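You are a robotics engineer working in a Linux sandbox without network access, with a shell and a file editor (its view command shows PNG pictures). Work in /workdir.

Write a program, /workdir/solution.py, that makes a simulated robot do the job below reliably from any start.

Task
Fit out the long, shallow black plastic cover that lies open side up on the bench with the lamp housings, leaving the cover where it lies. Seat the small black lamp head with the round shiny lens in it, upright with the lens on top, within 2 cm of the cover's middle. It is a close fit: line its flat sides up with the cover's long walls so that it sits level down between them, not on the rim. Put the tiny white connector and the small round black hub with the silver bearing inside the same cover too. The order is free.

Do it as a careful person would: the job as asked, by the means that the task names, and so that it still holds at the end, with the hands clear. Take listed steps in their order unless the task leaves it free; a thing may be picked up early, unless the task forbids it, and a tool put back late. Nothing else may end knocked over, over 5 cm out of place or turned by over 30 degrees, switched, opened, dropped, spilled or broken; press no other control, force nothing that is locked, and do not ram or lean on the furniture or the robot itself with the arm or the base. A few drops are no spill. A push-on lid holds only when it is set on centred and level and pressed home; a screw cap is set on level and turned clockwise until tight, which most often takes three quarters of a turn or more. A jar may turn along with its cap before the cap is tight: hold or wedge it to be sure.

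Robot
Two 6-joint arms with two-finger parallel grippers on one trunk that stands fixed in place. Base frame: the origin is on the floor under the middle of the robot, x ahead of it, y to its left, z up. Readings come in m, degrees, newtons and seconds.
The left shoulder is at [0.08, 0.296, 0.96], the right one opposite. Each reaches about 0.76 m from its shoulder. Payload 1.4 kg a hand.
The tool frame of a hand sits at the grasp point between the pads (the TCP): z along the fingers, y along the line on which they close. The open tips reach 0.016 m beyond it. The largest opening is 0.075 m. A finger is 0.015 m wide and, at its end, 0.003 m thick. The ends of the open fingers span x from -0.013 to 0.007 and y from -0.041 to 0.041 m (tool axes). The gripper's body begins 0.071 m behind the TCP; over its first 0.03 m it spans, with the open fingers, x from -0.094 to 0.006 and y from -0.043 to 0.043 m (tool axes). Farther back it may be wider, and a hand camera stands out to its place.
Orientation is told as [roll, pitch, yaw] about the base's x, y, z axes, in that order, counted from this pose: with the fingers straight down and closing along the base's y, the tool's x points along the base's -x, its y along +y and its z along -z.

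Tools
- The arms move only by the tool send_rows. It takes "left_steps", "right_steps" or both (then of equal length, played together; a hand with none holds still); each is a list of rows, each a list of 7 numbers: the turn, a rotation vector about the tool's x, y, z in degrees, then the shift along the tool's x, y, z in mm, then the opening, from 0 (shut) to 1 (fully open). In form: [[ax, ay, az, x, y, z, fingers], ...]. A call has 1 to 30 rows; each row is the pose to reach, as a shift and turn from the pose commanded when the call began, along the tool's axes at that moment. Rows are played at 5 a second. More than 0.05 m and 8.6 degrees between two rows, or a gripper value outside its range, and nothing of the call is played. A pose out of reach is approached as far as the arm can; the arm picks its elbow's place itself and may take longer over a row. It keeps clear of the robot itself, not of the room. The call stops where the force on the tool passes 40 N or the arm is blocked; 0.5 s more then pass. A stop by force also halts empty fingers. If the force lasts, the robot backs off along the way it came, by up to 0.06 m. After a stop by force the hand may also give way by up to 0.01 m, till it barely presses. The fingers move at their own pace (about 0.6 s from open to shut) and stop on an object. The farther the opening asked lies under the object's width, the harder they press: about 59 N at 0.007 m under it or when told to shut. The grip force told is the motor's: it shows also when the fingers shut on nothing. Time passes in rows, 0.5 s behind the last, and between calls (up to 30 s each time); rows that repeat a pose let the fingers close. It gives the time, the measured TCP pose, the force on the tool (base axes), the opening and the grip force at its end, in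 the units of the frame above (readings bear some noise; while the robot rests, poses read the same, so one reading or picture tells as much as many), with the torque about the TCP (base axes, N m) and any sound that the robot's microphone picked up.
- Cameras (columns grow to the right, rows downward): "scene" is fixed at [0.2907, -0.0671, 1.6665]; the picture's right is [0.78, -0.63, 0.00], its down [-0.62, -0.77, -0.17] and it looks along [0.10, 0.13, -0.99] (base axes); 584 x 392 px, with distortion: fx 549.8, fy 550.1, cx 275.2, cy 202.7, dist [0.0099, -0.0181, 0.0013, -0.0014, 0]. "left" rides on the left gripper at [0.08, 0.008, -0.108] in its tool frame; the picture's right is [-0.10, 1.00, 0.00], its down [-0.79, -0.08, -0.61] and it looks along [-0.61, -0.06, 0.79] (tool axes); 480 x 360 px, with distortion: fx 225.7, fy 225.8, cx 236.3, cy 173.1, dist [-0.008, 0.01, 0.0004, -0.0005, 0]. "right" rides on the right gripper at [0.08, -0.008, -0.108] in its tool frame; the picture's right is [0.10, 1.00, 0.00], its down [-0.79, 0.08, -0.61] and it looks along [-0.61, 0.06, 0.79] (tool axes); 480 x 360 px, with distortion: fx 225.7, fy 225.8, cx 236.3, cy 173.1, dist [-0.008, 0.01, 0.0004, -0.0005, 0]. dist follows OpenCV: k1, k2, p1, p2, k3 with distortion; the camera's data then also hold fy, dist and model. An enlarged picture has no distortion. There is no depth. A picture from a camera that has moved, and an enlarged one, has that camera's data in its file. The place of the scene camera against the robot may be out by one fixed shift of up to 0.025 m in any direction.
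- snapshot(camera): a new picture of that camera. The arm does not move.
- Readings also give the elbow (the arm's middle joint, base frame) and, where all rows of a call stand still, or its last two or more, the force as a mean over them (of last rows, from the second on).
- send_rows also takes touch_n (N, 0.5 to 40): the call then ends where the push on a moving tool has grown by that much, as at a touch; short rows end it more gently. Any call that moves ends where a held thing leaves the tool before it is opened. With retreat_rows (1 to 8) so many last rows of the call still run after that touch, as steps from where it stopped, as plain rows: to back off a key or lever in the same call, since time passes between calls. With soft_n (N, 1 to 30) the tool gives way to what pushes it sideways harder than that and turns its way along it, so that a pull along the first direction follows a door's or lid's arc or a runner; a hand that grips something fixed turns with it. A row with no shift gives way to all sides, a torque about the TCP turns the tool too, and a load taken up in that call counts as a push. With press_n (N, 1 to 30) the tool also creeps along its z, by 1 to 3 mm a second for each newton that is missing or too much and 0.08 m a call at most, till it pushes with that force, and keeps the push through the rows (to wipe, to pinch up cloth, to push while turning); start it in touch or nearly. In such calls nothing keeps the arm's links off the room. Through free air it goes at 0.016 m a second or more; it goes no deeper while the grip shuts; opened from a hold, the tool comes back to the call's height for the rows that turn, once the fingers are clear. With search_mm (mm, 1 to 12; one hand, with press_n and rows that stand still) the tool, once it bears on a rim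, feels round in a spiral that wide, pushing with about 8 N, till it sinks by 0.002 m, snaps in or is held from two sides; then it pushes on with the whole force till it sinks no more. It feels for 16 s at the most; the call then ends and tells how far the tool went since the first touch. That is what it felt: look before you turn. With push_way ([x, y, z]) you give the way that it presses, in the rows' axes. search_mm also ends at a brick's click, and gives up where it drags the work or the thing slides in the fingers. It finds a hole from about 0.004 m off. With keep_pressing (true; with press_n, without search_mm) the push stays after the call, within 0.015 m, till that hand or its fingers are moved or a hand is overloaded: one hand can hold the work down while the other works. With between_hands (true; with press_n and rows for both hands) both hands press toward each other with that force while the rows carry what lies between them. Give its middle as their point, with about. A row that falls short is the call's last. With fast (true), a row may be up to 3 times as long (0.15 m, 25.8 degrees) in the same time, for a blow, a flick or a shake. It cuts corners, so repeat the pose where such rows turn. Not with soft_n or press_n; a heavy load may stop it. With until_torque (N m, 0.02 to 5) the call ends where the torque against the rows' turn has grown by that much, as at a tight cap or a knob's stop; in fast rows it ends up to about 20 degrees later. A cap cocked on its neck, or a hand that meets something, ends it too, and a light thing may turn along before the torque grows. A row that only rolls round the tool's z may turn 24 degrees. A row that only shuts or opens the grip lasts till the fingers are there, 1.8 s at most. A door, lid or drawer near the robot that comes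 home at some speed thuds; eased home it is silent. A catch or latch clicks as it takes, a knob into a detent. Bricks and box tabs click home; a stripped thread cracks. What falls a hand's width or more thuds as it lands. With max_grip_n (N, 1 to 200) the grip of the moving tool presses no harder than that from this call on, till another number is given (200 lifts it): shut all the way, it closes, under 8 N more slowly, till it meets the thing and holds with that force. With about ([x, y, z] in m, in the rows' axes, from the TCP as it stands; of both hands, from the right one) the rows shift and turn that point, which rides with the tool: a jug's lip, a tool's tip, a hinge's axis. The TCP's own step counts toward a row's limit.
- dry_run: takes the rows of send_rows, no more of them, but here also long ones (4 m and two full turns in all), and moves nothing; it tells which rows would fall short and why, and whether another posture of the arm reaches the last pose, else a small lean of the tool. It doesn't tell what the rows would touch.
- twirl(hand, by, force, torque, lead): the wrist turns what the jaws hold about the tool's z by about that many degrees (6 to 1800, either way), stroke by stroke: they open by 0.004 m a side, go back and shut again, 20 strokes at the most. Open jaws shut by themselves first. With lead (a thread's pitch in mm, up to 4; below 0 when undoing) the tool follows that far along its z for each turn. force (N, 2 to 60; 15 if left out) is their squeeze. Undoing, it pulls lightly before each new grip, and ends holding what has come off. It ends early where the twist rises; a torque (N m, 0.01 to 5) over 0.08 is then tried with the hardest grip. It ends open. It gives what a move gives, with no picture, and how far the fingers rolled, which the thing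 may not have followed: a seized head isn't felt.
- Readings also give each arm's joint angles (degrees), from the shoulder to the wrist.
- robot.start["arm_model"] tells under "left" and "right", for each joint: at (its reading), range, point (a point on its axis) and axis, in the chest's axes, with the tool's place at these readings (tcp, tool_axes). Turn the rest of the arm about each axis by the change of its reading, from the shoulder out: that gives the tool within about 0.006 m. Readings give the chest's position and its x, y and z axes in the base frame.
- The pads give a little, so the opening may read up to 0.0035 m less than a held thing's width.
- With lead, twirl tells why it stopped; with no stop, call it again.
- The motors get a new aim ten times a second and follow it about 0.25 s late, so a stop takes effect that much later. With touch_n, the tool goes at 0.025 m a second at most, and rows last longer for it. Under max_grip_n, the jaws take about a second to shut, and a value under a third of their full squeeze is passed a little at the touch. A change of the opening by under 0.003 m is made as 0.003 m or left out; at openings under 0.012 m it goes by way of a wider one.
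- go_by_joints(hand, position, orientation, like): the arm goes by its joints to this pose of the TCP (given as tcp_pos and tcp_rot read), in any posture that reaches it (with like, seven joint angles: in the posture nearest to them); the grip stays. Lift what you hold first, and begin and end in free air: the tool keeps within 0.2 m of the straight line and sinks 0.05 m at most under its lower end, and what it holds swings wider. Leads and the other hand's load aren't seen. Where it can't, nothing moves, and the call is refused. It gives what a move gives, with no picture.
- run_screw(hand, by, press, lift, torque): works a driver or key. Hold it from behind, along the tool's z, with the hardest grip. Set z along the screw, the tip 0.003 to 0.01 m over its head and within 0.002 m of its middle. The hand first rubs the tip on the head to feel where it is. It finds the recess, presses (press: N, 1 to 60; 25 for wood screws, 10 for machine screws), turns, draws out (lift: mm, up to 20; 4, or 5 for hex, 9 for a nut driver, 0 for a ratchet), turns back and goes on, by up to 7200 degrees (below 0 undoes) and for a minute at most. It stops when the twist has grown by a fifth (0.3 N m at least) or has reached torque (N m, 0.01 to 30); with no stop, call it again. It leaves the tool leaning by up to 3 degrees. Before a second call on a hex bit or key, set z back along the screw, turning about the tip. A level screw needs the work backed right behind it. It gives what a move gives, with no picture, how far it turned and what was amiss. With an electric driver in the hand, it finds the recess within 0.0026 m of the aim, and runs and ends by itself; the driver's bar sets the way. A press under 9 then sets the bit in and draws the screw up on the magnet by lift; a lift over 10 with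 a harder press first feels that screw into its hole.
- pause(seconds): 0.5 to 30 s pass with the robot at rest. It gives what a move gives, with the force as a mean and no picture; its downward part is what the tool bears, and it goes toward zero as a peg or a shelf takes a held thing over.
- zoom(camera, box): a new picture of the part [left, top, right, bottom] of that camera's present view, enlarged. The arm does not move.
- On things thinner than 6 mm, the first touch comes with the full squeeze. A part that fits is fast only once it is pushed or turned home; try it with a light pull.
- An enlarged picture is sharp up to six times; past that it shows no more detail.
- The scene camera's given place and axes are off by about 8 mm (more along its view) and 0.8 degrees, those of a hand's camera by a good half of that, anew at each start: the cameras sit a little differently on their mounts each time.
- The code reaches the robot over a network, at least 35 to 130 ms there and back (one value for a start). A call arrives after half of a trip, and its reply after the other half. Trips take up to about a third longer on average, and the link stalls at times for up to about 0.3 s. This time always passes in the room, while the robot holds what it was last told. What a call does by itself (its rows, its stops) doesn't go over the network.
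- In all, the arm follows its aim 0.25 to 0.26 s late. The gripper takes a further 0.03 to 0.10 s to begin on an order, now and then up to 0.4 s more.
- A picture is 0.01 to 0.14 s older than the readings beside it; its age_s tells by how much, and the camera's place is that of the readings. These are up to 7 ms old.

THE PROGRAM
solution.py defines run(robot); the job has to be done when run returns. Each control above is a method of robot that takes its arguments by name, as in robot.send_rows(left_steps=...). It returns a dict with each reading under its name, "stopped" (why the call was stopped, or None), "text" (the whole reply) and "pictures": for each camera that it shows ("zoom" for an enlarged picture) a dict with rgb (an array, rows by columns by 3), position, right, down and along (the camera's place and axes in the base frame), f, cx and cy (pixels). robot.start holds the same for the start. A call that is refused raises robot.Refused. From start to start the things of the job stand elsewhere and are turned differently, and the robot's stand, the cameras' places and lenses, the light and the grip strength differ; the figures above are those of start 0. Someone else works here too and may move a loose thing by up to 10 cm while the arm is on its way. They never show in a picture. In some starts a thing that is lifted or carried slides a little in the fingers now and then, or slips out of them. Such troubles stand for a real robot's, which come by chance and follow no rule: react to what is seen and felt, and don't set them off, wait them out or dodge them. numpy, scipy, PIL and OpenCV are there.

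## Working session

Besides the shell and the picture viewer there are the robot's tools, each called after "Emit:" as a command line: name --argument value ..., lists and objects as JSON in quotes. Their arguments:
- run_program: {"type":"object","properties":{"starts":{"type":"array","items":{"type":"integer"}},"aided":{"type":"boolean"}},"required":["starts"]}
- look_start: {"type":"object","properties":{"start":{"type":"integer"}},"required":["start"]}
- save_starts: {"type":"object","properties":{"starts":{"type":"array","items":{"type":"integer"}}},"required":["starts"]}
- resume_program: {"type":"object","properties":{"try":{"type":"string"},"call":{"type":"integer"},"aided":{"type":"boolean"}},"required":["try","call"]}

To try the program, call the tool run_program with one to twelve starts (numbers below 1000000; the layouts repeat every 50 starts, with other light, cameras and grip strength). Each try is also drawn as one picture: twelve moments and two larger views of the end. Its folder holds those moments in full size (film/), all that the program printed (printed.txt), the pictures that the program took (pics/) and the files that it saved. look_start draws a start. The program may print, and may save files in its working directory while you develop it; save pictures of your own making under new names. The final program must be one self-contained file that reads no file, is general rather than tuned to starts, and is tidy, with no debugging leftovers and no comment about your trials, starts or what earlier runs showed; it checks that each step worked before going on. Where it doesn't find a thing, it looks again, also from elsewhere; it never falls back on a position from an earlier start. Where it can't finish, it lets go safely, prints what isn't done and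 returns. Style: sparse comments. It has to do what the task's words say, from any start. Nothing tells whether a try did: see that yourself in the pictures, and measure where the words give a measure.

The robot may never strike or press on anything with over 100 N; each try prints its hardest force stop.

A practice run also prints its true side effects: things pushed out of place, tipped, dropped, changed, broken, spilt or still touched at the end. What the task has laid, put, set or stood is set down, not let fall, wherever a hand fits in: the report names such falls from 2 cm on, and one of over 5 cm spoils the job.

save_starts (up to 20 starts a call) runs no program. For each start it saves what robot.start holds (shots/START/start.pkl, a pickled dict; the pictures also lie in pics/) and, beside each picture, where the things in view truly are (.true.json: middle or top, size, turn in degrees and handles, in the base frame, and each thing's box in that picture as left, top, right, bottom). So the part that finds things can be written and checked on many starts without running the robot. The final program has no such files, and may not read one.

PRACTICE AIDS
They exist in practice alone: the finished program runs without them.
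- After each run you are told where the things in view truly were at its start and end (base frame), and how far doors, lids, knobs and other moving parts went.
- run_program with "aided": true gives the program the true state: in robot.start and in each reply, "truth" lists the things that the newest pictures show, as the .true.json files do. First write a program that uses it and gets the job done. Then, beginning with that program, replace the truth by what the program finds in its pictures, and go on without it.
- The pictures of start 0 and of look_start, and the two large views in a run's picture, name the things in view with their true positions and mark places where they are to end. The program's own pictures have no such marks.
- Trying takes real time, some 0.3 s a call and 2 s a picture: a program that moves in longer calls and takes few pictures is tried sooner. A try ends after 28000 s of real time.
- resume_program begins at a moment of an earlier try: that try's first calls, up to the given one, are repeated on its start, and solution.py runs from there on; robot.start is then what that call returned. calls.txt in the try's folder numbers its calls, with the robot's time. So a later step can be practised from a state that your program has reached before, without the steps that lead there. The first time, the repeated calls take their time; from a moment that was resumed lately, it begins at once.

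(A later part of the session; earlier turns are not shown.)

View /workdir/v/m1.png

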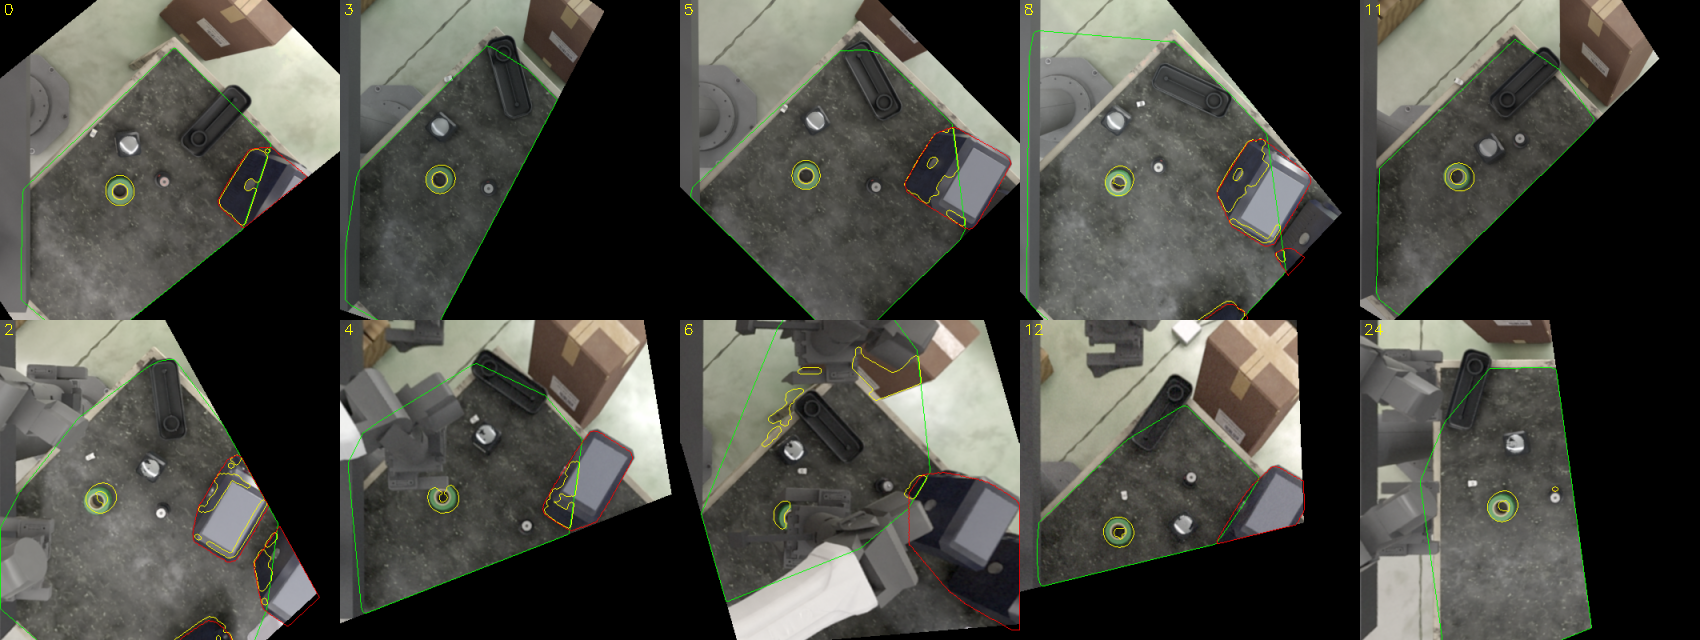

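```bash
cd /workdir; ls; ls src dev runs; wc -l src/*; cat src/a_geometry.py src/b_shapes.py
```

```text
dev
kin.py
mont.py
pics
runs
shots
solution.py
src
start0
v
dev:
base.py
exp1.py
exp2.py
fing0.py
lib.py
mod0.py
mod1.py
mod2.py
reg0.py
reg3.pkl
reg5.pkl
t1.py
t2.py
truth.py
views11.pkl
views8.pkl

runs:
003_start3
004_start0
005_start0
005_start3
005_start5
006_start11
006_start8

src:
a_geometry.py
b_shapes.py
c_vision.py
d_bench.py
e_arm.py
  163 src/a_geometry.py
   98 src/b_shapes.py
  304 src/c_vision.py
  144 src/d_bench.py
  140 src/e_arm.py
  849 total
"""Seats the lamp head in the open cover and puts the hub and the connector in beside it.

The scene camera maps the bench and finds the parts. A hand camera finds its own true
pose in that map from the bench's speckle, and steers the hand by what it sees.
"""
from collections import namedtuple

import cv2
import numpy as np
from scipy.spatial import ConvexHull
from scipy.spatial.transform import Rotation

MM = 0.001
DEG = np.pi / 180
BENCH = 0.75
RIM = 22 * MM
FLOOR = 3 * MM
FULL_OPENING = 75 * MM
SIDE = {"left": 1, "right": -1}


class Setback(Exception):
    """A step did not go as planned: look again and plan anew."""


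# ---------------------------------------------------------------- geometry

def pose(rotation=None, position=(0, 0, 0)):
    T = np.eye(4)
    if rotation is not None:
        T[:3, :3] = rotation
    T[:3, 3] = position
    return T


def turn(vector):
    return Rotation.from_rotvec(vector).as_matrix()


def turn_between(A, B):
    """Rotation vector from pose A to pose B, in base axes."""
    return Rotation.from_matrix(B[:3, :3] @ A[:3, :3].T).as_rotvec()


def inverse(T):
    return pose(T[:3, :3].T, -T[:3, :3].T @ T[:3, 3])


def apply(T, points):
    return np.asarray(points) @ T[:3, :3].T + T[:3, 3]


def shifted(T, shift):
    return pose(T[:3, :3], T[:3, 3] + shift)


def raised(T, height):
    return shifted(T, (0, 0, height))


def nudged(T, twists):
    """T turned about its own origin and shifted by each twist (turn, shift), in base axes."""
    twists = np.asarray(twists)
    out = np.tile(np.eye(4), twists.shape[:-1] + (1, 1))
    out[..., :3, :3] = turn(twists[..., :3]) @ T[:3, :3]
    out[..., :3, 3] = T[:3, 3] + twists[..., 3:]
    return out


def between(A, B, share):
    return nudged(A, share * np.r_[turn_between(A, B), B[:3, 3] - A[:3, 3]])


def upright(x, y, yaw, z=BENCH):
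    return pose(turn([0, 0, yaw]), (x, y, z))


def yaw_of(T):
    return np.arctan2(T[1, 0] - T[0, 1], T[0, 0] + T[1, 1])


def tilt_of(T):
    return np.arccos(np.clip(T[2, 2], -1, 1))


def wrapped(angle, period=2 * np.pi):
    return (angle + period / 2) % period - period / 2


def distance(A, B):
    return np.linalg.norm(A[:3, 3] - B[:3, 3])


def skew(v):
    return np.cross(np.eye(3), v)


def spread(tilt=0.0, yaw=0.0, across=0.0, height=0.0):
    """Covariance of a twist, from standard deviations in degrees and mm."""
    return np.diag(np.square([tilt * DEG, tilt * DEG, yaw * DEG, across * MM, across * MM, height * MM]))


def recentred(cov, arm):
    """The same uncertainty told about a point that lies `arm` away."""
    A = np.eye(6)
    A[3:, :3] = -skew(arm)
    return A @ cov @ A.T


FINGERS_DOWN = np.diag([-1.0, 1.0, -1.0])


def tool_pose(position, heading, lean, roll=0.0):
    """The fingers point down, leaning by `lean` toward `heading`, and close across that."""
    return pose(Rotation.from_euler("xyz", [roll, -lean, heading]).as_matrix() @ FINGERS_DOWN, position)


def angles_of(T):
    return Rotation.from_matrix(T[:3, :3] @ FINGERS_DOWN).as_euler("xyz")


# ---------------------------------------------------------------- arm kinematics

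SHOULDER_OFFSET, UPPER_ARM, FOREARM, WRIST = 0.02, 0.264, 0.2522, 0.074
TCP_FROM_WRIST = np.array([0.044, 0.0, 0.1663])


def arm_base(hand):
    return np.array([0.06, 0.3 * SIDE[hand], 0.96])


def joints_for(hand, T):
    """Azimuth, shoulder, elbow, wrist pitch, swing and roll for a tool pose, and the arm's span."""
    wrist = T[:3, 3] - T[:3, :3] @ TCP_FROM_WRIST - arm_base(hand)
    azimuth = np.arctan2(wrist[1], wrist[0])
    local = turn([0, 0, -azimuth]) @ T[:3, :3] @ FINGERS_DOWN
    pitch, swing, roll = Rotation.from_matrix(local).as_euler("YXZ")
    out = np.hypot(wrist[0], wrist[1]) - SHOULDER_OFFSET + WRIST * np.sin(pitch)
    up = wrist[2] + WRIST * np.cos(pitch)
    span = np.hypot(out, up)
    at_shoulder = np.arccos(np.clip((UPPER_ARM**2 + span**2 - FOREARM**2) / (2 * UPPER_ARM * span), -1, 1))
    at_elbow = np.arccos(np.clip((UPPER_ARM**2 + FOREARM**2 - span**2) / (2 * UPPER_ARM * FOREARM), -1, 1))
    shoulder, elbow = np.arctan2(up, out) + at_shoulder, np.pi - at_elbow
    return np.array([azimuth, shoulder, elbow, pitch + shoulder - elbow, swing, roll]), span


def pose_for(hand, joints):
    azimuth, shoulder, elbow, bend, swing, roll = joints
    pitch = bend - shoulder + elbow
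    out = UPPER_ARM * np.cos(shoulder) + FOREARM * np.cos(shoulder - elbow) - WRIST * np.sin(pitch)
    up = UPPER_ARM * np.sin(shoulder) + FOREARM * np.sin(shoulder - elbow) - WRIST * np.cos(pitch)
    about = turn([0, 0, azimuth])
    R = about @ Rotation.from_euler("YXZ", [pitch, swing, roll]).as_matrix() @ FINGERS_DOWN
    return pose(R, arm_base(hand) + about @ [out + SHOULDER_OFFSET, 0, up] + R @ TCP_FROM_WRIST)


def strain(hand, T):
    """0 for an easy posture, 1 at the edge of what the arm does well, more beyond it."""
    (_, _, elbow, bend, swing, roll), span = joints_for(hand, T)
    return max(0.0, (span - 0.46) / 0.04, (elbow / DEG - 135) / 18, (bend / DEG + 4) / 12,
               (abs(swing) / DEG - 35) / 30, (abs(roll) / DEG - 60) / 48)


# ---------------------------------------------------------------- shapes (in mm)

def circle(radius, x=0.0, n=16):
    a = np.arange(n) * 2 * np.pi / n
    return np.c_[x + radius * np.cos(a), radius * np.sin(a)]


def oblong(half_x, half_y, corner=0.0, n=2, x=0.0):
    """A rectangle whose corners are cut (n = 2) or rounded (n > 2)."""
    quarters = enumerate([(1, 1), (-1, 1), (-1, -1), (1, -1)])
    return np.array([(x + sx * (half_x - corner) + corner * np.cos(a), sy * (half_y - corner) + corner * np.sin(a))
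                     for k, (sx, sy) in quarters for a in (k + np.linspace(0, 1, n)) * np.pi / 2])


def at_height(outline, z):
    return np.c_[outline, np.full(len(outline), z)]


def loop(outline, z, sign=0):
    """Edges round an outline; the sign is 1 where the inside is lighter, -1 where it is darker."""
    points = at_height(outline, z)
    return [(a, b, sign) for a, b in zip(points, np.roll(points, -1, 0))]


def uprights(outline, low, high):
    return [(a, b, 0) for a, b in zip(at_height(outline, low), at_height(outline, high))]


def prism(outline, low, high):
    return np.r_[at_height(outline, low), at_height(outline, high)]


class Shape:
    """Edges to match in a picture, and convex solids that hide what lies behind them."""

    def __init__(self, edges, solids, piece=14, contrast=0.04):
        self.contrast = contrast
        cut = []
        for a, b, sign in edges:
            if np.linalg.norm(b - a) > 0.5:
                points = np.linspace(a, b, max(1, round(np.linalg.norm(b - a) / piece)) + 1) * MM
                cut += [((p, q), sign) for p, q in zip(points, points[1:])]
        self.edges = np.array([edge for edge, _ in cut])
        self.signs = np.array([sign for _, sign in cut])
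        self.solids = [points * MM for points in solids]
        self.faces = [np.unique(ConvexHull(points).equations.round(6), axis=0) for points in self.solids]

    def hides(self, T, points, eye):
        points, eye = apply(inverse(T), points), apply(inverse(T), eye)
        rays = (eye - points) / np.linalg.norm(eye - points, axis=1, keepdims=True)
        hidden = np.zeros(len(points), bool)
        for faces in self.faces:
            rate = rays @ faces[:, :3].T + 1e-12
            meet = -(points @ faces[:, :3].T + faces[:, 3] + 0.2 * MM) / rate
            hidden |= np.where(rate < 0, meet, 0).max(1) < np.where(rate > 0, meet, np.inf).min(1)
        return hidden


def cover_shape():
    outer, inner = oblong(100, 35, 21, 4), oblong(97, 32, 18, 4)
    ring, post, rib = circle(20, 60), circle(4.8, -70, 8), oblong(50, 1, x=-15)
    edges = (loop(outer, 21.3) + loop(inner, 21.3) + loop(ring, 17, 1) + loop(circle(16, 60), 17, -1)
             + loop(post, 18, 1) + loop(rib, 13, 1))
    walls = [prism(np.array([outer[k], outer[k - 1], inner[k - 1], inner[k]]), 0, 21.3) for k in range(len(outer))]
    return Shape(edges, walls + [prism(ring, 0, 17), prism(post, 0, 18)])


def lamp_shape():
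    body, bezel = oblong(27.8, 27.8, 4.8), circle(25, n=20)
    edges = (loop(body, 4) + loop(body, 45) + uprights(body, 4, 45) + loop(bezel, 56)
             + loop(circle(20.6, n=20), 51.5, 1))
    return Shape(edges, [np.r_[prism(body, 0, 45), at_height(oblong(24, 24, 4), 51)]])


def hub_shape():
    flange, body, bearing = circle(20), circle(15.3), circle(11)
    edges = loop(flange, 0, -1) + loop(flange, 7.7) + loop(body, 22) + loop(bearing, 28.7, 1) * 3
    return Shape(edges, [prism(flange, 0, 7.7), prism(body, 0, 22), prism(bearing, 0, 28.7)])


def connector_shape():
    return Shape([], [prism(oblong(8.5, 6), 0, 6)])


def hand_shape(opening):
    edges, solids = [], []
    for side in (-1, 1):
        def point(thickness, z, x=6.0):
            return np.array([x, side * (opening / MM / 2 + thickness), z])
        outline = [point(0.3, -14), point(0, 15.5), point(1.8, 15.5), point(6.2, -10.8), point(23.2, -52.8)]
        edges += [(a, b, 0) for a, b in zip(outline, outline[1:])] + [(outline[1], outline[2], 0)] * 3
        solids.append(np.array(outline + [point(0, -53), point(0, 15.5, -3), point(0, -53, -75), point(23, -53, -75)]))
    return Shape(edges, solids + [prism(oblong(50, opening / MM / 2 + 30, x=-44), -100, -53)], piece=9)


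SHAPES = {"cover": cover_shape(), "lamp": lamp_shape(), "hub": hub_shape(), "connector": connector_shape()}
```

```bash
cd /workdir; cat src/c_vision.py
```

```text
# ---------------------------------------------------------------- pictures

def blurred(image, sigma):
    return cv2.GaussianBlur(image, (0, 0), sigma)


def disc(radius):
    return cv2.getStructuringElement(cv2.MORPH_ELLIPSE, (2 * int(radius) + 1,) * 2)


class View:
    """A picture without distortion, and the pose of the camera that took it."""

    def __init__(self, rgb, f, centre, T, times=1):
        self.rgb, self.f, self.centre, self.T = rgb.astype(np.float32), f, np.asarray(centre), T
        self.size, self.times = rgb.shape[1::-1], times
        self.light = np.log(self.rgb @ np.full(3, 1 / 3, np.float32) + 8)
        self.doubt = spread()
        self.slopes = {}

    @classmethod
    def of(cls, picture):
        axes = Rotation.from_matrix(np.c_[picture["right"], picture["down"], picture["along"]]).as_matrix()
        rgb, f, cx, cy = picture["rgb"], picture["f"], picture["cx"] - 0.5, picture["cy"] - 0.5
        if "dist" in picture:
            lens, ideal = (np.array([[f, 0, cx], [0, fy, cy], [0, 0, 1]]) for fy in (picture.get("fy", f), f))
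            maps = cv2.initUndistortRectifyMap(lens, np.array(picture["dist"], float), None, ideal,
                                               rgb.shape[1::-1], cv2.CV_32FC1)
            rgb = cv2.remap(rgb, *maps, cv2.INTER_CUBIC, borderMode=cv2.BORDER_REPLICATE)
        return cls(rgb, f, (cx, cy), pose(axes, picture["position"]))

    @property
    def eye(self):
        return self.T[:3, 3]

    def project(self, points):
        local = apply(inverse(self.T), points)
        return local[..., :2] / np.maximum(local[..., 2:], 0.01) * self.f + self.centre

    def shows(self, points, margin=2):
        pixels = self.project(points)
        return np.all((pixels > margin) & (pixels < np.subtract(self.size, 1 + margin)), axis=-1)

    def rays(self, pixels):
        return np.insert((pixels - self.centre) / self.f, 2, 1, axis=-1) @ self.T[:3, :3].T

    def on_level(self, pixels, z):
        rays = self.rays(pixels)
        return self.eye + rays * (z - self.eye[2]) / np.minimum(rays[..., 2:], -1e-3)

    def homography(self, z):
        """From (x, y) on the level plane at height z to pixels."""
        back = inverse(self.T)[:3]
        lens = np.array([[self.f, 0, self.centre[0]], [0, self.f, self.centre[1]], [0, 0, 1]])
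        return lens @ np.c_[back[:, 0], back[:, 1], back[:, 2] * z + back[:, 3]]

    def slope(self, sigma):
        sigma = 0.7 * 1.5 ** int(np.clip(round(np.log(sigma / 0.7) / np.log(1.5)), 0, 6))
        if sigma not in self.slopes:
            soft = blurred(self.light, sigma)
            self.slopes[sigma] = cv2.merge([cv2.Sobel(soft, -1, *order, scale=sigma / 8) for order in ((1, 0), (0, 1))])
        return self.slopes[sigma]

    def silhouette(self, shape, T):
        mask = np.zeros(self.size[::-1], np.uint8)
        for solid in shape.solids:
            cv2.fillConvexPoly(mask, cv2.convexHull(self.project(apply(T, solid)).round().astype(np.int32)), 1)
        return mask


def tints(rgb):
    """How much more blue than yellow, and more green than red, a colour is."""
    red, green, blue = cv2.split(np.log(rgb + 8))
    return blue - (red + green) / 2, green - red


def snapshot(robot, camera):
    return View.of(robot.snapshot(camera=camera)["pictures"][camera])


def zoom(robot, camera, box):
    return View.of(robot.zoom(camera=camera, box=[int(v) for v in box])["pictures"]["zoom"])


def close_up(robot, camera, view, shape, T, margin):
    """An enlarged picture of a thing that `view` shows, or the view itself if there is no gain."""
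    pixels = view.project(apply(T, np.concatenate(shape.solids)))
    pad = margin * view.f / distance(view.T, T)
    ends = np.array([pixels.min(0) - pad, pixels.max(0) + pad]) / view.times
    size = np.array(view.size) / view.times
    half = np.maximum((ends[1] - ends[0]) / size, 1 / 6).max() * size / 2
    if half[0] > 0.48 * size[0]:
        return view
    middle = np.clip(ends.mean(0), half, size - half)
    near = zoom(robot, camera, [*(middle - half), *(middle + half)])
    near.T, near.doubt = view.T, view.doubt
    return near


def stitched(whole, tiles, times):
    """One sharp picture from enlarged parts, each brought to the exposure of the whole."""
    size, f, centre = np.multiply(whole.size, times), whole.f * times, (whole.centre + 0.5) * times - 0.5
    coarse = cv2.resize(whole.rgb, size)
    total, weight = coarse * 1e-3, np.full(size[::-1], 1e-3, np.float32)
    for tile in tiles:
        scale = f / tile.f
        corner = centre - scale * tile.centre
        low = np.maximum(corner, 0).astype(int)
        high = np.minimum(corner + scale * np.array(tile.size), size).astype(int)
        region = np.s_[low[1]:high[1], low[0]:high[0]]
        inset = cv2.distanceTransform(np.pad(np.ones(np.subtract(tile.size[::-1], 4), np.uint8), 2), cv2.DIST_L2, 3)
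        part, share = (cv2.warpAffine(image, np.c_[scale * np.eye(2), corner - low], high - low)
                       for image in (tile.rgb, inset))
        usable = (share > 2) & (part[..., 1] < 200) & (coarse[region][..., 1] < 200)
        gain = (coarse[region][..., 1][usable].sum() + 1) / (part[..., 1][usable].sum() + 1)
        total[region] += np.where(part > 245, np.maximum(part * gain, coarse[region]), part * gain) * share[..., None]
        weight[region] += share
    return View(total / weight[..., None], f, centre, whole.T, times)


def mosaic(robot, camera, times):
    whole = snapshot(robot, camera)
    size = np.array(whole.size)
    part = size * 1.07 / times
    corners = [(size - part) * (i, j) / (times - 1) for j in range(times) for i in range(times)]
    return stitched(whole, [zoom(robot, camera, [*corner, *(corner + part)]) for corner in corners], times)


class Raster:
    """A top-down grid over the space in front of the robot."""

    def __init__(self, cell):
        self.cell, self.origin = cell, np.array([0.1, -0.5])
        self.size = (round(0.85 / cell), round(1.2 / cell))
        self.to_metres = np.array([[cell, 0, self.origin[0]], [0, cell, self.origin[1]], [0, 0, 1]])

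    def index(self, points):
        return (np.asarray(points)[..., :2] - self.origin) / self.cell

    def position(self, index):
        return self.origin + np.asarray(index) * self.cell

    def read(self, image, points):
        index = np.clip(self.index(points).round().astype(int), 0, np.subtract(self.size, 1))
        return image[index[..., 1], index[..., 0]]

    def rectify(self, view, image, z, outside=None):
        border = {"borderMode": cv2.BORDER_REPLICATE} if outside is None else {"borderValue": outside}
        return cv2.warpPerspective(image, view.homography(z) @ self.to_metres, self.size,
                                   flags=cv2.INTER_LINEAR | cv2.WARP_INVERSE_MAP, **border)

    def smooth(self, view, image, z):
        pixels_per_cell = self.cell * view.f / (view.eye[2] - z)
        return self.rectify(view, blurred(image, max(0.5, 0.4 * pixels_per_cell)), z)

    def seen(self, view, z):
        return self.project(view, np.ones(view.size[::-1], np.uint8), z)

    def project(self, view, mask, z):
        """The cells at height z that fall on a picture's mask."""
        u, v = np.arange(view.size[0]), np.arange(view.size[1])[:, None]
        right, down, along = view.T[2, :3]
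        falling = (u - view.centre[0]) * right + (v - view.centre[1]) * down + view.f * along < -0.1 * view.f
        return self.rectify(view, (mask & falling).astype(np.uint8), z, outside=0) > 0

    def outline(self, T, outline):
        mask = np.zeros(self.size[::-1], np.uint8)
        corners = self.index(apply(T, at_height(outline, 0) * MM))
        return cv2.fillConvexPoly(mask, corners.round().astype(np.int32), 1) > 0


FINE, COARSE = Raster(0.8 * MM), Raster(2 * MM)


# ---------------------------------------------------------------- matching shapes

def light_outline(view, shape, T):
    """The edges of a convex white thing as this view sees them: its silhouette."""
    corners = shape.solids[0]
    order = cv2.convexHull(view.project(apply(T, corners)).astype(np.float32), clockwise=True, returnPoints=False)
    points = corners[order.ravel()] / MM
    return Shape([(a, b, 1) for a, b in zip(points, np.roll(points, -1, 0))], [], piece=3, contrast=0.15)


def visible_edges(view, shape, T, others=()):
    middles = apply(T, shape.edges.mean(1))
    visible = view.shows(middles, 5)
    for other, where in [(shape, T), *others]:
        visible &= ~other.hides(where, middles, view.eye)
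    return visible


def edge_scores(view, shape, visible, poses, blur):
    """For each pose, how clearly the picture shows the shape's edges there (up to 1)."""
    edges, signs = shape.edges[visible], shape.signs[visible]
    lengths = np.linalg.norm(edges[:, 1] - edges[:, 0], axis=1)
    local = (inverse(view.T) @ poses)[:, :3].astype(np.float32)
    x, y, z = (local @ np.insert(edges.reshape(-1, 3), 3, 1, axis=1).T.astype(np.float32)).transpose(1, 0, 2)
    u, v = x / z * float(view.f) + float(view.centre[0]), y / z * float(view.f) + float(view.centre[1])
    run_u, run_v = u[:, 1::2] - u[:, ::2], v[:, 1::2] - v[:, ::2]
    slope = view.slope(blur * view.f / np.linalg.norm(poses[0, :3, 3] - view.eye))
    found = sum(cv2.remap(slope, u[:, ::2] + share * run_u, v[:, ::2] + share * run_v, cv2.INTER_LINEAR)
                for share in (0.1, 0.3, 0.5, 0.7, 0.9)) / 5
    across = (found[..., 0] * run_v - found[..., 1] * run_u) / (np.hypot(run_u, run_v) + 1e-6)
    contrast = np.where(signs == 0, np.abs(across), across * signs)
    return (contrast / (np.abs(contrast) + shape.contrast)) @ lengths / (lengths.sum() + 1e-9)


def search(score, T, cov, trust=150):
    """The likeliest pose near T and its score, by sampling that narrows down from the covariance."""
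    random = np.random.default_rng(0)
    values, axes = np.linalg.eigh(cov)
    basis = (axes * np.sqrt(np.abs(values)))[:, values > 1e-10]
    best, scatter = np.zeros(basis.shape[1]), np.eye(basis.shape[1]) * 1.5
    for count, blur in [(300, 1.5), (150, 1.5), (150, 1.0), (100, 1.0), (80, 1.0), (80, 0.7)] + [(60, 0.7)] * 4:
        trials = np.r_[[best], random.multivariate_normal(best, scatter, count * len(best))]
        scores = score(nudged(T, trials @ basis.T), blur * MM)
        order = np.argsort(0.5 * np.square(trials).sum(1) - trust * scores)
        best, elite = trials[order[0]], trials[order[:6 * len(best)]]
        scatter = (elite - best).T @ (elite - best) / len(elite) + 0.05 * scatter
    return nudged(T, basis @ best), scores[order[0]]


def fit(view, name, T, cov, others=()):
    """The thing's pose in the view, and its score; 0 where too little of it shows."""
    shape = light_outline(view, SHAPES[name], T) if name == "connector" else SHAPES[name]
    visible = visible_edges(view, shape, T, others)
    if visible.sum() < 10:
        return T, 0.0
    return search(lambda poses, blur: edge_scores(view, shape, visible, poses, blur), T, cov)


# ---------------------------------------------------------------- finding things

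def peaks(image, count, radius):
    image = image.astype(np.float32)
    for _ in range(count):
        _, value, _, where = cv2.minMaxLoc(image)
        if value <= 0:
            return
        yield where
        cv2.circle(image, where, int(radius), 0, -1)


def mean_over(image, mask):
    return cv2.filter2D(image, -1, mask.astype(np.float32) / mask.sum())


def light_discs(view, z, radius, area):
    """Places where a light disc of that radius lies in a dark ring."""
    x, y = np.mgrid[-16:17, -16:17] * COARSE.cell
    r, angle = np.hypot(x, y), np.arctan2(x, y)
    light = COARSE.smooth(view, view.light, z)
    sectors = [abs(wrapped(angle - k * np.pi / 2)) < np.pi / 4 for k in range(4)]
    steps = [mean_over(light, sector & (r < radius - MM) & (r > radius / 3))
             - mean_over(light, sector & (abs(r - radius - 4 * MM) < 2 * MM)) for sector in sectors]
    return [COARSE.position(p) for p in peaks((np.mean(steps, 0) + np.min(steps, 0)) * area, 3, 10)]


def best_oblongs(image, half_x, half_y, band, cell, steps, area):
    """Places and turns at which an oblong stands out most from a band on each of its sides."""
    reach = int(np.hypot(half_x + band, half_y + band) / cell)
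    y, x = np.mgrid[-reach:reach + 1, -reach:reach + 1] * cell
    yaws, scores = np.arange(steps) * np.pi / steps, []
    for yaw in yaws:
        u, v = x * np.cos(yaw) + y * np.sin(yaw), y * np.cos(yaw) - x * np.sin(yaw)
        inside = (abs(u) < half_x) & (abs(v) < half_y)
        around = (abs(u) < half_x + band) & (abs(v) < half_y + band) & ~inside
        sides = np.array([mean_over(image, around & half) for half in (u > half_x, u < -half_x, v > half_y, v < -half_y)])
        scores.append(mean_over(image, inside) - (sides.mean(0) + sides.max(0)) / 2)
    best = np.argmax(scores, 0)
    return [(COARSE.origin + np.array(p) * cell, yaws[best[p[1], p[0]]])
            for p in peaks(np.max(scores, 0) * area, 4, half_y / cell)]


def guesses(view, name, area):
    """Rough poses at which the thing may lie."""
    if name == "cover":
        blueness = tints(COARSE.smooth(view, view.rgb, BENCH + 15 * MM))[0]
        blueness = np.clip(blueness - np.median(blueness[area]), 0, 0.1)
        found = best_oblongs(blurred(blueness, 1)[::2, ::2], 99 * MM, 35 * MM, 12 * MM, 2 * COARSE.cell, 48, area[::2, ::2])
        return [upright(*xy, yaw + flip) for xy, yaw in found[:3] for flip in (0, np.pi)]
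    if name == "connector":
        white = COARSE.smooth(view, np.log(view.rgb[..., 2] + 8), BENCH + 5 * MM)
        return [upright(*xy, yaw) for xy, yaw in best_oblongs(white, 8 * MM, 5.5 * MM, 5 * MM, COARSE.cell, 12, area)]
    if name == "hub":
        return [upright(*xy, 0) for xy in light_discs(view, BENCH + 29 * MM, 11 * MM, area)]
    return [upright(*xy, yaw * DEG) for xy in light_discs(view, BENCH + 52 * MM, 20.6 * MM, area)
            for yaw in (0, 22.5, 45, 67.5)]


ROUGHLY = {"cover": spread(yaw=2, across=3), "lamp": spread(yaw=8, across=2),
           "hub": spread(across=2), "connector": spread(yaw=8, across=1.5)}
CONVINCING = {"cover": 0.5, "lamp": 0.5, "hub": 0.4, "connector": 0.3}


def best_fit(view, name, area, others=(), depth_doubt=0.0):
    found = []
    for T in guesses(view, name, area):
        ray = np.r_[0, 0, 0, T[:3, 3] - view.eye] * depth_doubt
        found.append(fit(view, name, T, ROUGHLY[name] + np.outer(ray, ray), others))
    return max(found, key=lambda item: item[1], default=(None, 0.0))
```

```bash
cd /workdir; cat src/d_bench.py src/e_arm.py
```

```text
# ---------------------------------------------------------------- the bench

def grown(mask, radius):
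    return cv2.dilate(mask.astype(np.uint8), disc(radius)) > 0


def shrunk(mask, radius):
    return ~grown(~mask, radius)


def blobs(mask):
    """The connected parts of a mask, largest first."""
    count, labels, stats, _ = cv2.connectedComponentsWithStats(mask.astype(np.uint8), connectivity=4)
    return [labels == k + 1 for k in np.argsort(-stats[1:, cv2.CC_STAT_AREA])[:min(count - 1, 8)]]


def hull(mask):
    points = cv2.findNonZero(mask.astype(np.uint8))
    return cv2.fillConvexPoly(np.zeros(mask.shape, np.uint8), cv2.convexHull(points), 1) > 0


def gaps_to(mask):
    return cv2.distanceTransform((~mask).astype(np.uint8), cv2.DIST_L2, 5).clip(0, 500) * COARSE.cell


class Bench:
    """The mat as the scene camera shows it: its extent, its speckle and what stands on it."""

    def __init__(self, view):
        light = FINE.smooth(view, view.light, BENCH)
        self.speckle = light - blurred(light, 16)
        grain = cv2.resize(np.abs(blurred(light, 1.3) - blurred(light, 5)), COARSE.size, interpolation=cv2.INTER_AREA)
        grainy = cv2.medianBlur((grain > 0.012).astype(np.uint8), 13) > 0
        self.seen = shrunk(COARSE.seen(view, BENCH), 1)
        colour = blurred(COARSE.smooth(view, view.rgb, BENCH), 1.2)
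        channels = [*tints(colour), np.log(colour.mean(2) + 8)]
        dark = channels[2] < np.percentile(channels[2][self.seen & grainy], 60)
        blue, green, light = (c - np.median(c[self.seen & grainy & dark]) for c in channels)
        plain = (abs(blue) < 0.1) & (abs(green) < 0.07) & (light < 0.8) & self.seen
        mats = blobs(shrunk(plain & grainy, 5))
        if not mats:
            raise Setback("the bench's mat is not in view")
        self.mat = hull(grown(mats[0], 7) & plain)
        self.coloured = grown(shrunk(((abs(blue) > 0.2) | (abs(green) > 0.15)) & self.mat & self.seen, 2), 3)
        self.usable = self.mat & self.seen

    def leave_out(self, mask):
        self.usable = shrunk(self.mat & self.seen & ~self.coloured & ~mask, 1)

    def render(self, view):
        """The speckle as this view should show it, and where that is known."""
        big = np.array([[3, 0, 1], [0, 3, 1], [0, 0, 1]]) @ view.homography(BENCH)
        picture = cv2.warpPerspective(self.speckle, big @ FINE.to_metres, (3 * view.size[0], 3 * view.size[1]))
        known = cv2.warpPerspective(self.usable.astype(np.uint8), view.homography(BENCH) @ COARSE.to_metres, view.size)
        pixels = np.stack(np.meshgrid(*map(np.arange, view.size)), -1)
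        steep = (pixels - view.centre) @ view.T[2, :2] / view.f + view.T[2, 2] < -0.2
        return cv2.resize(picture, view.size, interpolation=cv2.INTER_AREA), (known > 0) & steep


def detail(image, mask):
    weight = mask.astype(np.float32)
    fine, broad = (blurred(image * weight, sigma) / (blurred(weight, sigma) + 1e-3) for sigma in (1.0, 5.0))
    return (fine - broad) * weight


def matched_patches(view, bench, hidden, reach, half=14):
    """Points of the mat, and the pixels at which the view shows them."""
    expected, known = bench.render(view)
    known &= ~hidden
    expected, picture = detail(expected, known), detail(view.light, known if reach < 12 else ~hidden)
    picture = np.pad(picture, reach)
    filled = cv2.blur(known.astype(np.float32), (2 * half + 1,) * 2)[half:-half:10, half:-half:10] > 0.7
    spots = np.argwhere(filled) * 10 + half
    here, there = [], []
    for y, x in spots[::1 + len(spots) // 200]:
        window = picture[y - half:y + half + 1 + 2 * reach, x - half:x + half + 1 + 2 * reach]
        match = cv2.matchTemplate(window, expected[y - half:y + half + 1, x - half:x + half + 1], cv2.TM_CCOEFF_NORMED)
        _, top, _, (i, j) = cv2.minMaxLoc(match)
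        if top > 0.55 and 0 < min(i, j) and max(i, j) < 2 * reach:
            before, after = match[[j, j - 1], [i - 1, i]], match[[j, j + 1], [i + 1, i]]
            here.append((x, y))
            there.append(np.array([x + i, y + j]) - reach + (before - after) / (2 * (before + after - 2 * top) - 1e-9))
    return view.on_level(np.reshape(here, (-1, 2)), BENCH), np.reshape(there, (-1, 2))


def locate(view, bench, hidden):
    """Corrects the view's pose and doubt by the mat's speckle. Tells whether that worked."""
    prior, doubt, twist = view.T, view.doubt, np.zeros(6)
    stiffness, random = np.linalg.inv(doubt), np.random.default_rng(0)
    unsure = np.sqrt(doubt[:3, :3].trace() + doubt[3:, 3:].trace() / 0.2**2) * view.f
    for reach in ((50, 16, 6, 4) if unsure > 16 else (26, 8, 4) if unsure > 6 else (11, 4)):
        points, pixels = matched_patches(view, bench, hidden, reach)
        if len(points) < 12:
            break
        noise = max(1.0, reach / 14)
        now = view.project(points)
        moved = [apply(inverse(T), points) for T in nudged(prior, twist + 1e-5 * np.eye(6))]
        slopes = np.stack([p[:, :2] / p[:, 2:] * view.f + view.centre - now for p in moved], -1) / 1e-5
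        wanted = pixels - now + slopes @ twist

        def solve(chosen, noise=noise, slopes=slopes, wanted=wanted):
            J, r = slopes[chosen].reshape(-1, 6) / noise, wanted[chosen].ravel() / noise
            cov = np.linalg.inv(J.T @ J + stiffness)
            x = cov @ J.T @ r
            return x, cov, np.linalg.norm(slopes @ x - wanted, axis=1) < 1.5 * noise

        agree = max((solve(random.choice(len(points), 4))[2] for _ in range(150 if reach > 6 else 20)), key=np.sum)
        for _ in range(3):
            twist, cov, agree = solve(agree)
        if agree.sum() < max(12, 0.25 * len(points)):
            break
        view.T = nudged(prior, twist)
    else:
        view.doubt = cov + spread(tilt=0.15, yaw=0.15, across=0.3, height=0.3)
        return True
    view.T = prior
    return False


class Housings:
    """Where the tall dark-blue lamp housings stand, or may stand unseen behind one."""

    def __init__(self):
        self.blue, self.clear = (np.zeros(COARSE.size[::-1], bool) for _ in range(2))

    @property
    def mask(self):
        return self.blue & ~self.clear

    def add(self, view, bench, hidden):
        size = np.array(view.size) // view.times
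        blueness = blurred(tints(cv2.resize(view.rgb, size, interpolation=cv2.INTER_AREA))[0], 1.2)
        on_mat = COARSE.seen(view, BENCH) & bench.usable
        blueness -= np.median(COARSE.rectify(view, cv2.resize(blueness, view.size), BENCH)[on_mat]) if on_mat.any() else 0
        free = ~cv2.resize(hidden.astype(np.uint8), size).astype(bool)
        shapes = np.zeros(size[::-1], bool)
        for blob in blobs(shrunk((blueness > 0.14) & free, 2)):
            if (blueness[blob] > 0.22).sum() > 100:
                shapes |= hull(grown(blob, 3))
        shapes = cv2.resize(shapes.astype(np.uint8), view.size) > 0
        self.blue |= COARSE.project(view, shapes, BENCH + 5 * MM)
        self.clear |= shrunk(COARSE.project(view, ~shapes & ~hidden, BENCH + 5 * MM), 2)


# ---------------------------------------------------------------- the arms

BRISK, SLOW, GENTLE = 28 * MM, 14 * MM, 5 * MM


def steps_along(path, pace, angle=6 * DEG):
    for A, B in zip(path, path[1:]):
        count = int(max(distance(A, B) / pace, np.linalg.norm(turn_between(A, B)) / angle)) + 1
        yield from (between(A, B, k / count) for k in range(1, count + 1))


class Arm:
    """Moves one hand to poses in the bench's map, whatever its motors read."""

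    def __init__(self, robot, hand):
        self.robot, self.hand = robot, hand
        self.take_reading(robot.start)
        self.command = self.read
        self.mount = inverse(self.read) @ View.of(robot.start["pictures"][hand]).T
        self.twist, self.offset = np.eye(3), np.zeros(3)
        self.doubt = spread(tilt=3.5, yaw=3.5, across=14, height=12)
        # How far each joint's command must lead against friction, going down and going up.
        self.leads = np.outer([-1, 1], [0.2, 0.5, 0.5, 0.3, 0.2, 0.2]) * DEG
        self.jaws = 1.0
        self.load = self.grip = None

    def take_reading(self, reply):
        roll, pitch, yaw = np.radians(reply[self.hand + "_tcp_rot"])
        self.read = tool_pose(reply[self.hand + "_tcp_pos"], yaw, -pitch, roll)
        self.opening = reply[self.hand + "_opening"]

    @property
    def pose(self):
        return pose(self.read[:3, :3] @ self.twist, self.read[:3, 3] + self.offset)

    def as_read(self, T):
        return pose(T[:3, :3] @ self.twist.T, T[:3, 3] - self.offset)

    def joints(self, T):
        return joints_for(self.hand, T)[0]

    def strain(self, T):
        return strain(self.hand, self.as_read(T))

    def station(self, azimuth, heading=0.0, lean=25 * DEG):
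        """A pose high above everything on the bench."""
        position = arm_base(self.hand) + [0.3 * np.cos(azimuth), 0.3 * np.sin(azimuth), 0.06]
        return tool_pose(position, azimuth + heading, lean)

    def azimuth_of(self, T):
        x, y, _ = T[:3, 3] - arm_base(self.hand)
        return np.arctan2(y, x)

    def send(self, commands, **options):
        for first in range(0, len(commands), 30):
            batch = commands[first:first + 30]
            moves = [inverse(self.command) @ T for T in batch]
            rows = [[*Rotation.from_matrix(M[:3, :3]).as_rotvec(degrees=True).tolist(), *(M[:3, 3] / MM).tolist(),
                     float(self.jaws)] for M in moves]
            before = self.read
            reply = self.robot.send_rows(**{self.hand + "_steps": rows}, **options)
            self.take_reading(reply)
            way, angle = distance(before, self.read) / MM, np.linalg.norm(turn_between(before, self.read)) / DEG
            slip, drift = 0.2 + way / 200 + angle / 40, 1 + way / 30 + angle / 15
            self.doubt = self.doubt + spread(tilt=slip, yaw=slip, across=drift, height=0.7 * drift)
            self.command = self.read if reply["stopped"] else batch[-1]
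            if reply["stopped"]:
                raise Setback(f"the {self.hand} arm stopped: {reply['stopped']}")

    def follow(self, path, pace=SLOW, free=True):
        """Runs through the poses. Moves in free air also teach the joints' friction."""
        start = anchor = self.joints(self.read)
        lead, way, commands = self.joints(self.command) - start, np.zeros(6), [self.command]
        for T in steps_along([self.read] + [self.as_read(T) for T in path], pace):
            q = self.joints(T)
            moving = abs(q - anchor) > 0.06 * DEG
            way, anchor = np.where(moving, np.sign(q - anchor), way), np.where(moving, q, anchor)
            lead = np.where(moving, np.where(way > 0, self.leads[1], self.leads[0]), lead)
            commands.append(pose_for(self.hand, q + lead))
        self.send(list(steps_along(commands, 48 * MM, 8 * DEG)) + commands[-1:])
        if free:
            reached = self.joints(self.read)
            for j in np.flatnonzero(way):
                row = int(way[j] > 0)
                self.leads[row, j] += 0.6 * np.clip(q[j] - reached[j], -0.5 * DEG, 0.5 * DEG)

    def set_jaws(self, opening, **options):
        self.jaws = np.clip(opening / FULL_OPENING, 0, 1)
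        self.send([self.command] * 5, **options)

    def swing_to(self, azimuth):
        here = self.azimuth_of(self.pose)
        count = int(abs(azimuth - here) / (15 * DEG)) + 2
        self.follow([self.station(a) for a in np.linspace(here, azimuth, count)], BRISK)

    def park(self):
        """From a pose that is clear of the things, out of the scene camera's way."""
        aside = SIDE[self.hand] * 45 * DEG
        self.swing_to(aside)
        self.command = self.as_read(self.station(aside))
        reply = self.robot.go_by_joints(hand=self.hand, position=self.command[:3, 3].tolist(),
                                        orientation=np.degrees(angles_of(self.command)).tolist())
        self.take_reading(reply)

    def calibrate(self):
        """Finds how the camera sits on the hand from how it sees the fingers."""
        shots = []
        for opening in (0.0, FULL_OPENING / 2, FULL_OPENING):
            self.set_jaws(opening)
            view, shape = zoom(self.robot, self.hand, [125, 115, 355, 287]), hand_shape(self.opening)
            view.T = self.mount
            shots.append((view, shape, view.shows(shape.edges.mean(1), 5)))
        hand, score = search(lambda poses, blur: np.mean([edge_scores(*shot, poses, blur) for shot in shots], 0),
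                             pose(), spread(tilt=0.2, yaw=0.2, across=4.5, height=4.5), trust=300)
        self.mount = inverse(hand) @ self.mount
        return score

    def in_the_way(self):
        parts = [(hand_shape(self.opening), self.pose)]
        return parts + [(SHAPES[self.load], self.pose @ self.grip)] if self.load else parts

    def hidden_in(self, view, things=()):
        """The pixels of a hand picture that show the hand, its load or one of the things."""
        return grown(sum(view.silhouette(*part) for part in [*self.in_the_way(), *things]) > 0, 5)

    def look(self, bench, things):
        """A hand picture with its true pose; that pose also corrects the hand's own."""
        view = snapshot(self.robot, self.hand)
        view.T = self.pose @ self.mount
        arm = view.eye - self.pose[:3, 3]
        view.doubt = recentred(self.doubt, arm)
        if locate(view, bench, self.hidden_in(view, things)):
            self.correct(view.T @ inverse(self.mount))
            self.doubt = recentred(view.doubt, -arm)
        return view

    def correct(self, T):
        self.twist, self.offset = self.read[:3, :3].T @ T[:3, :3], T[:3, 3] - self.read[:3, 3]
```

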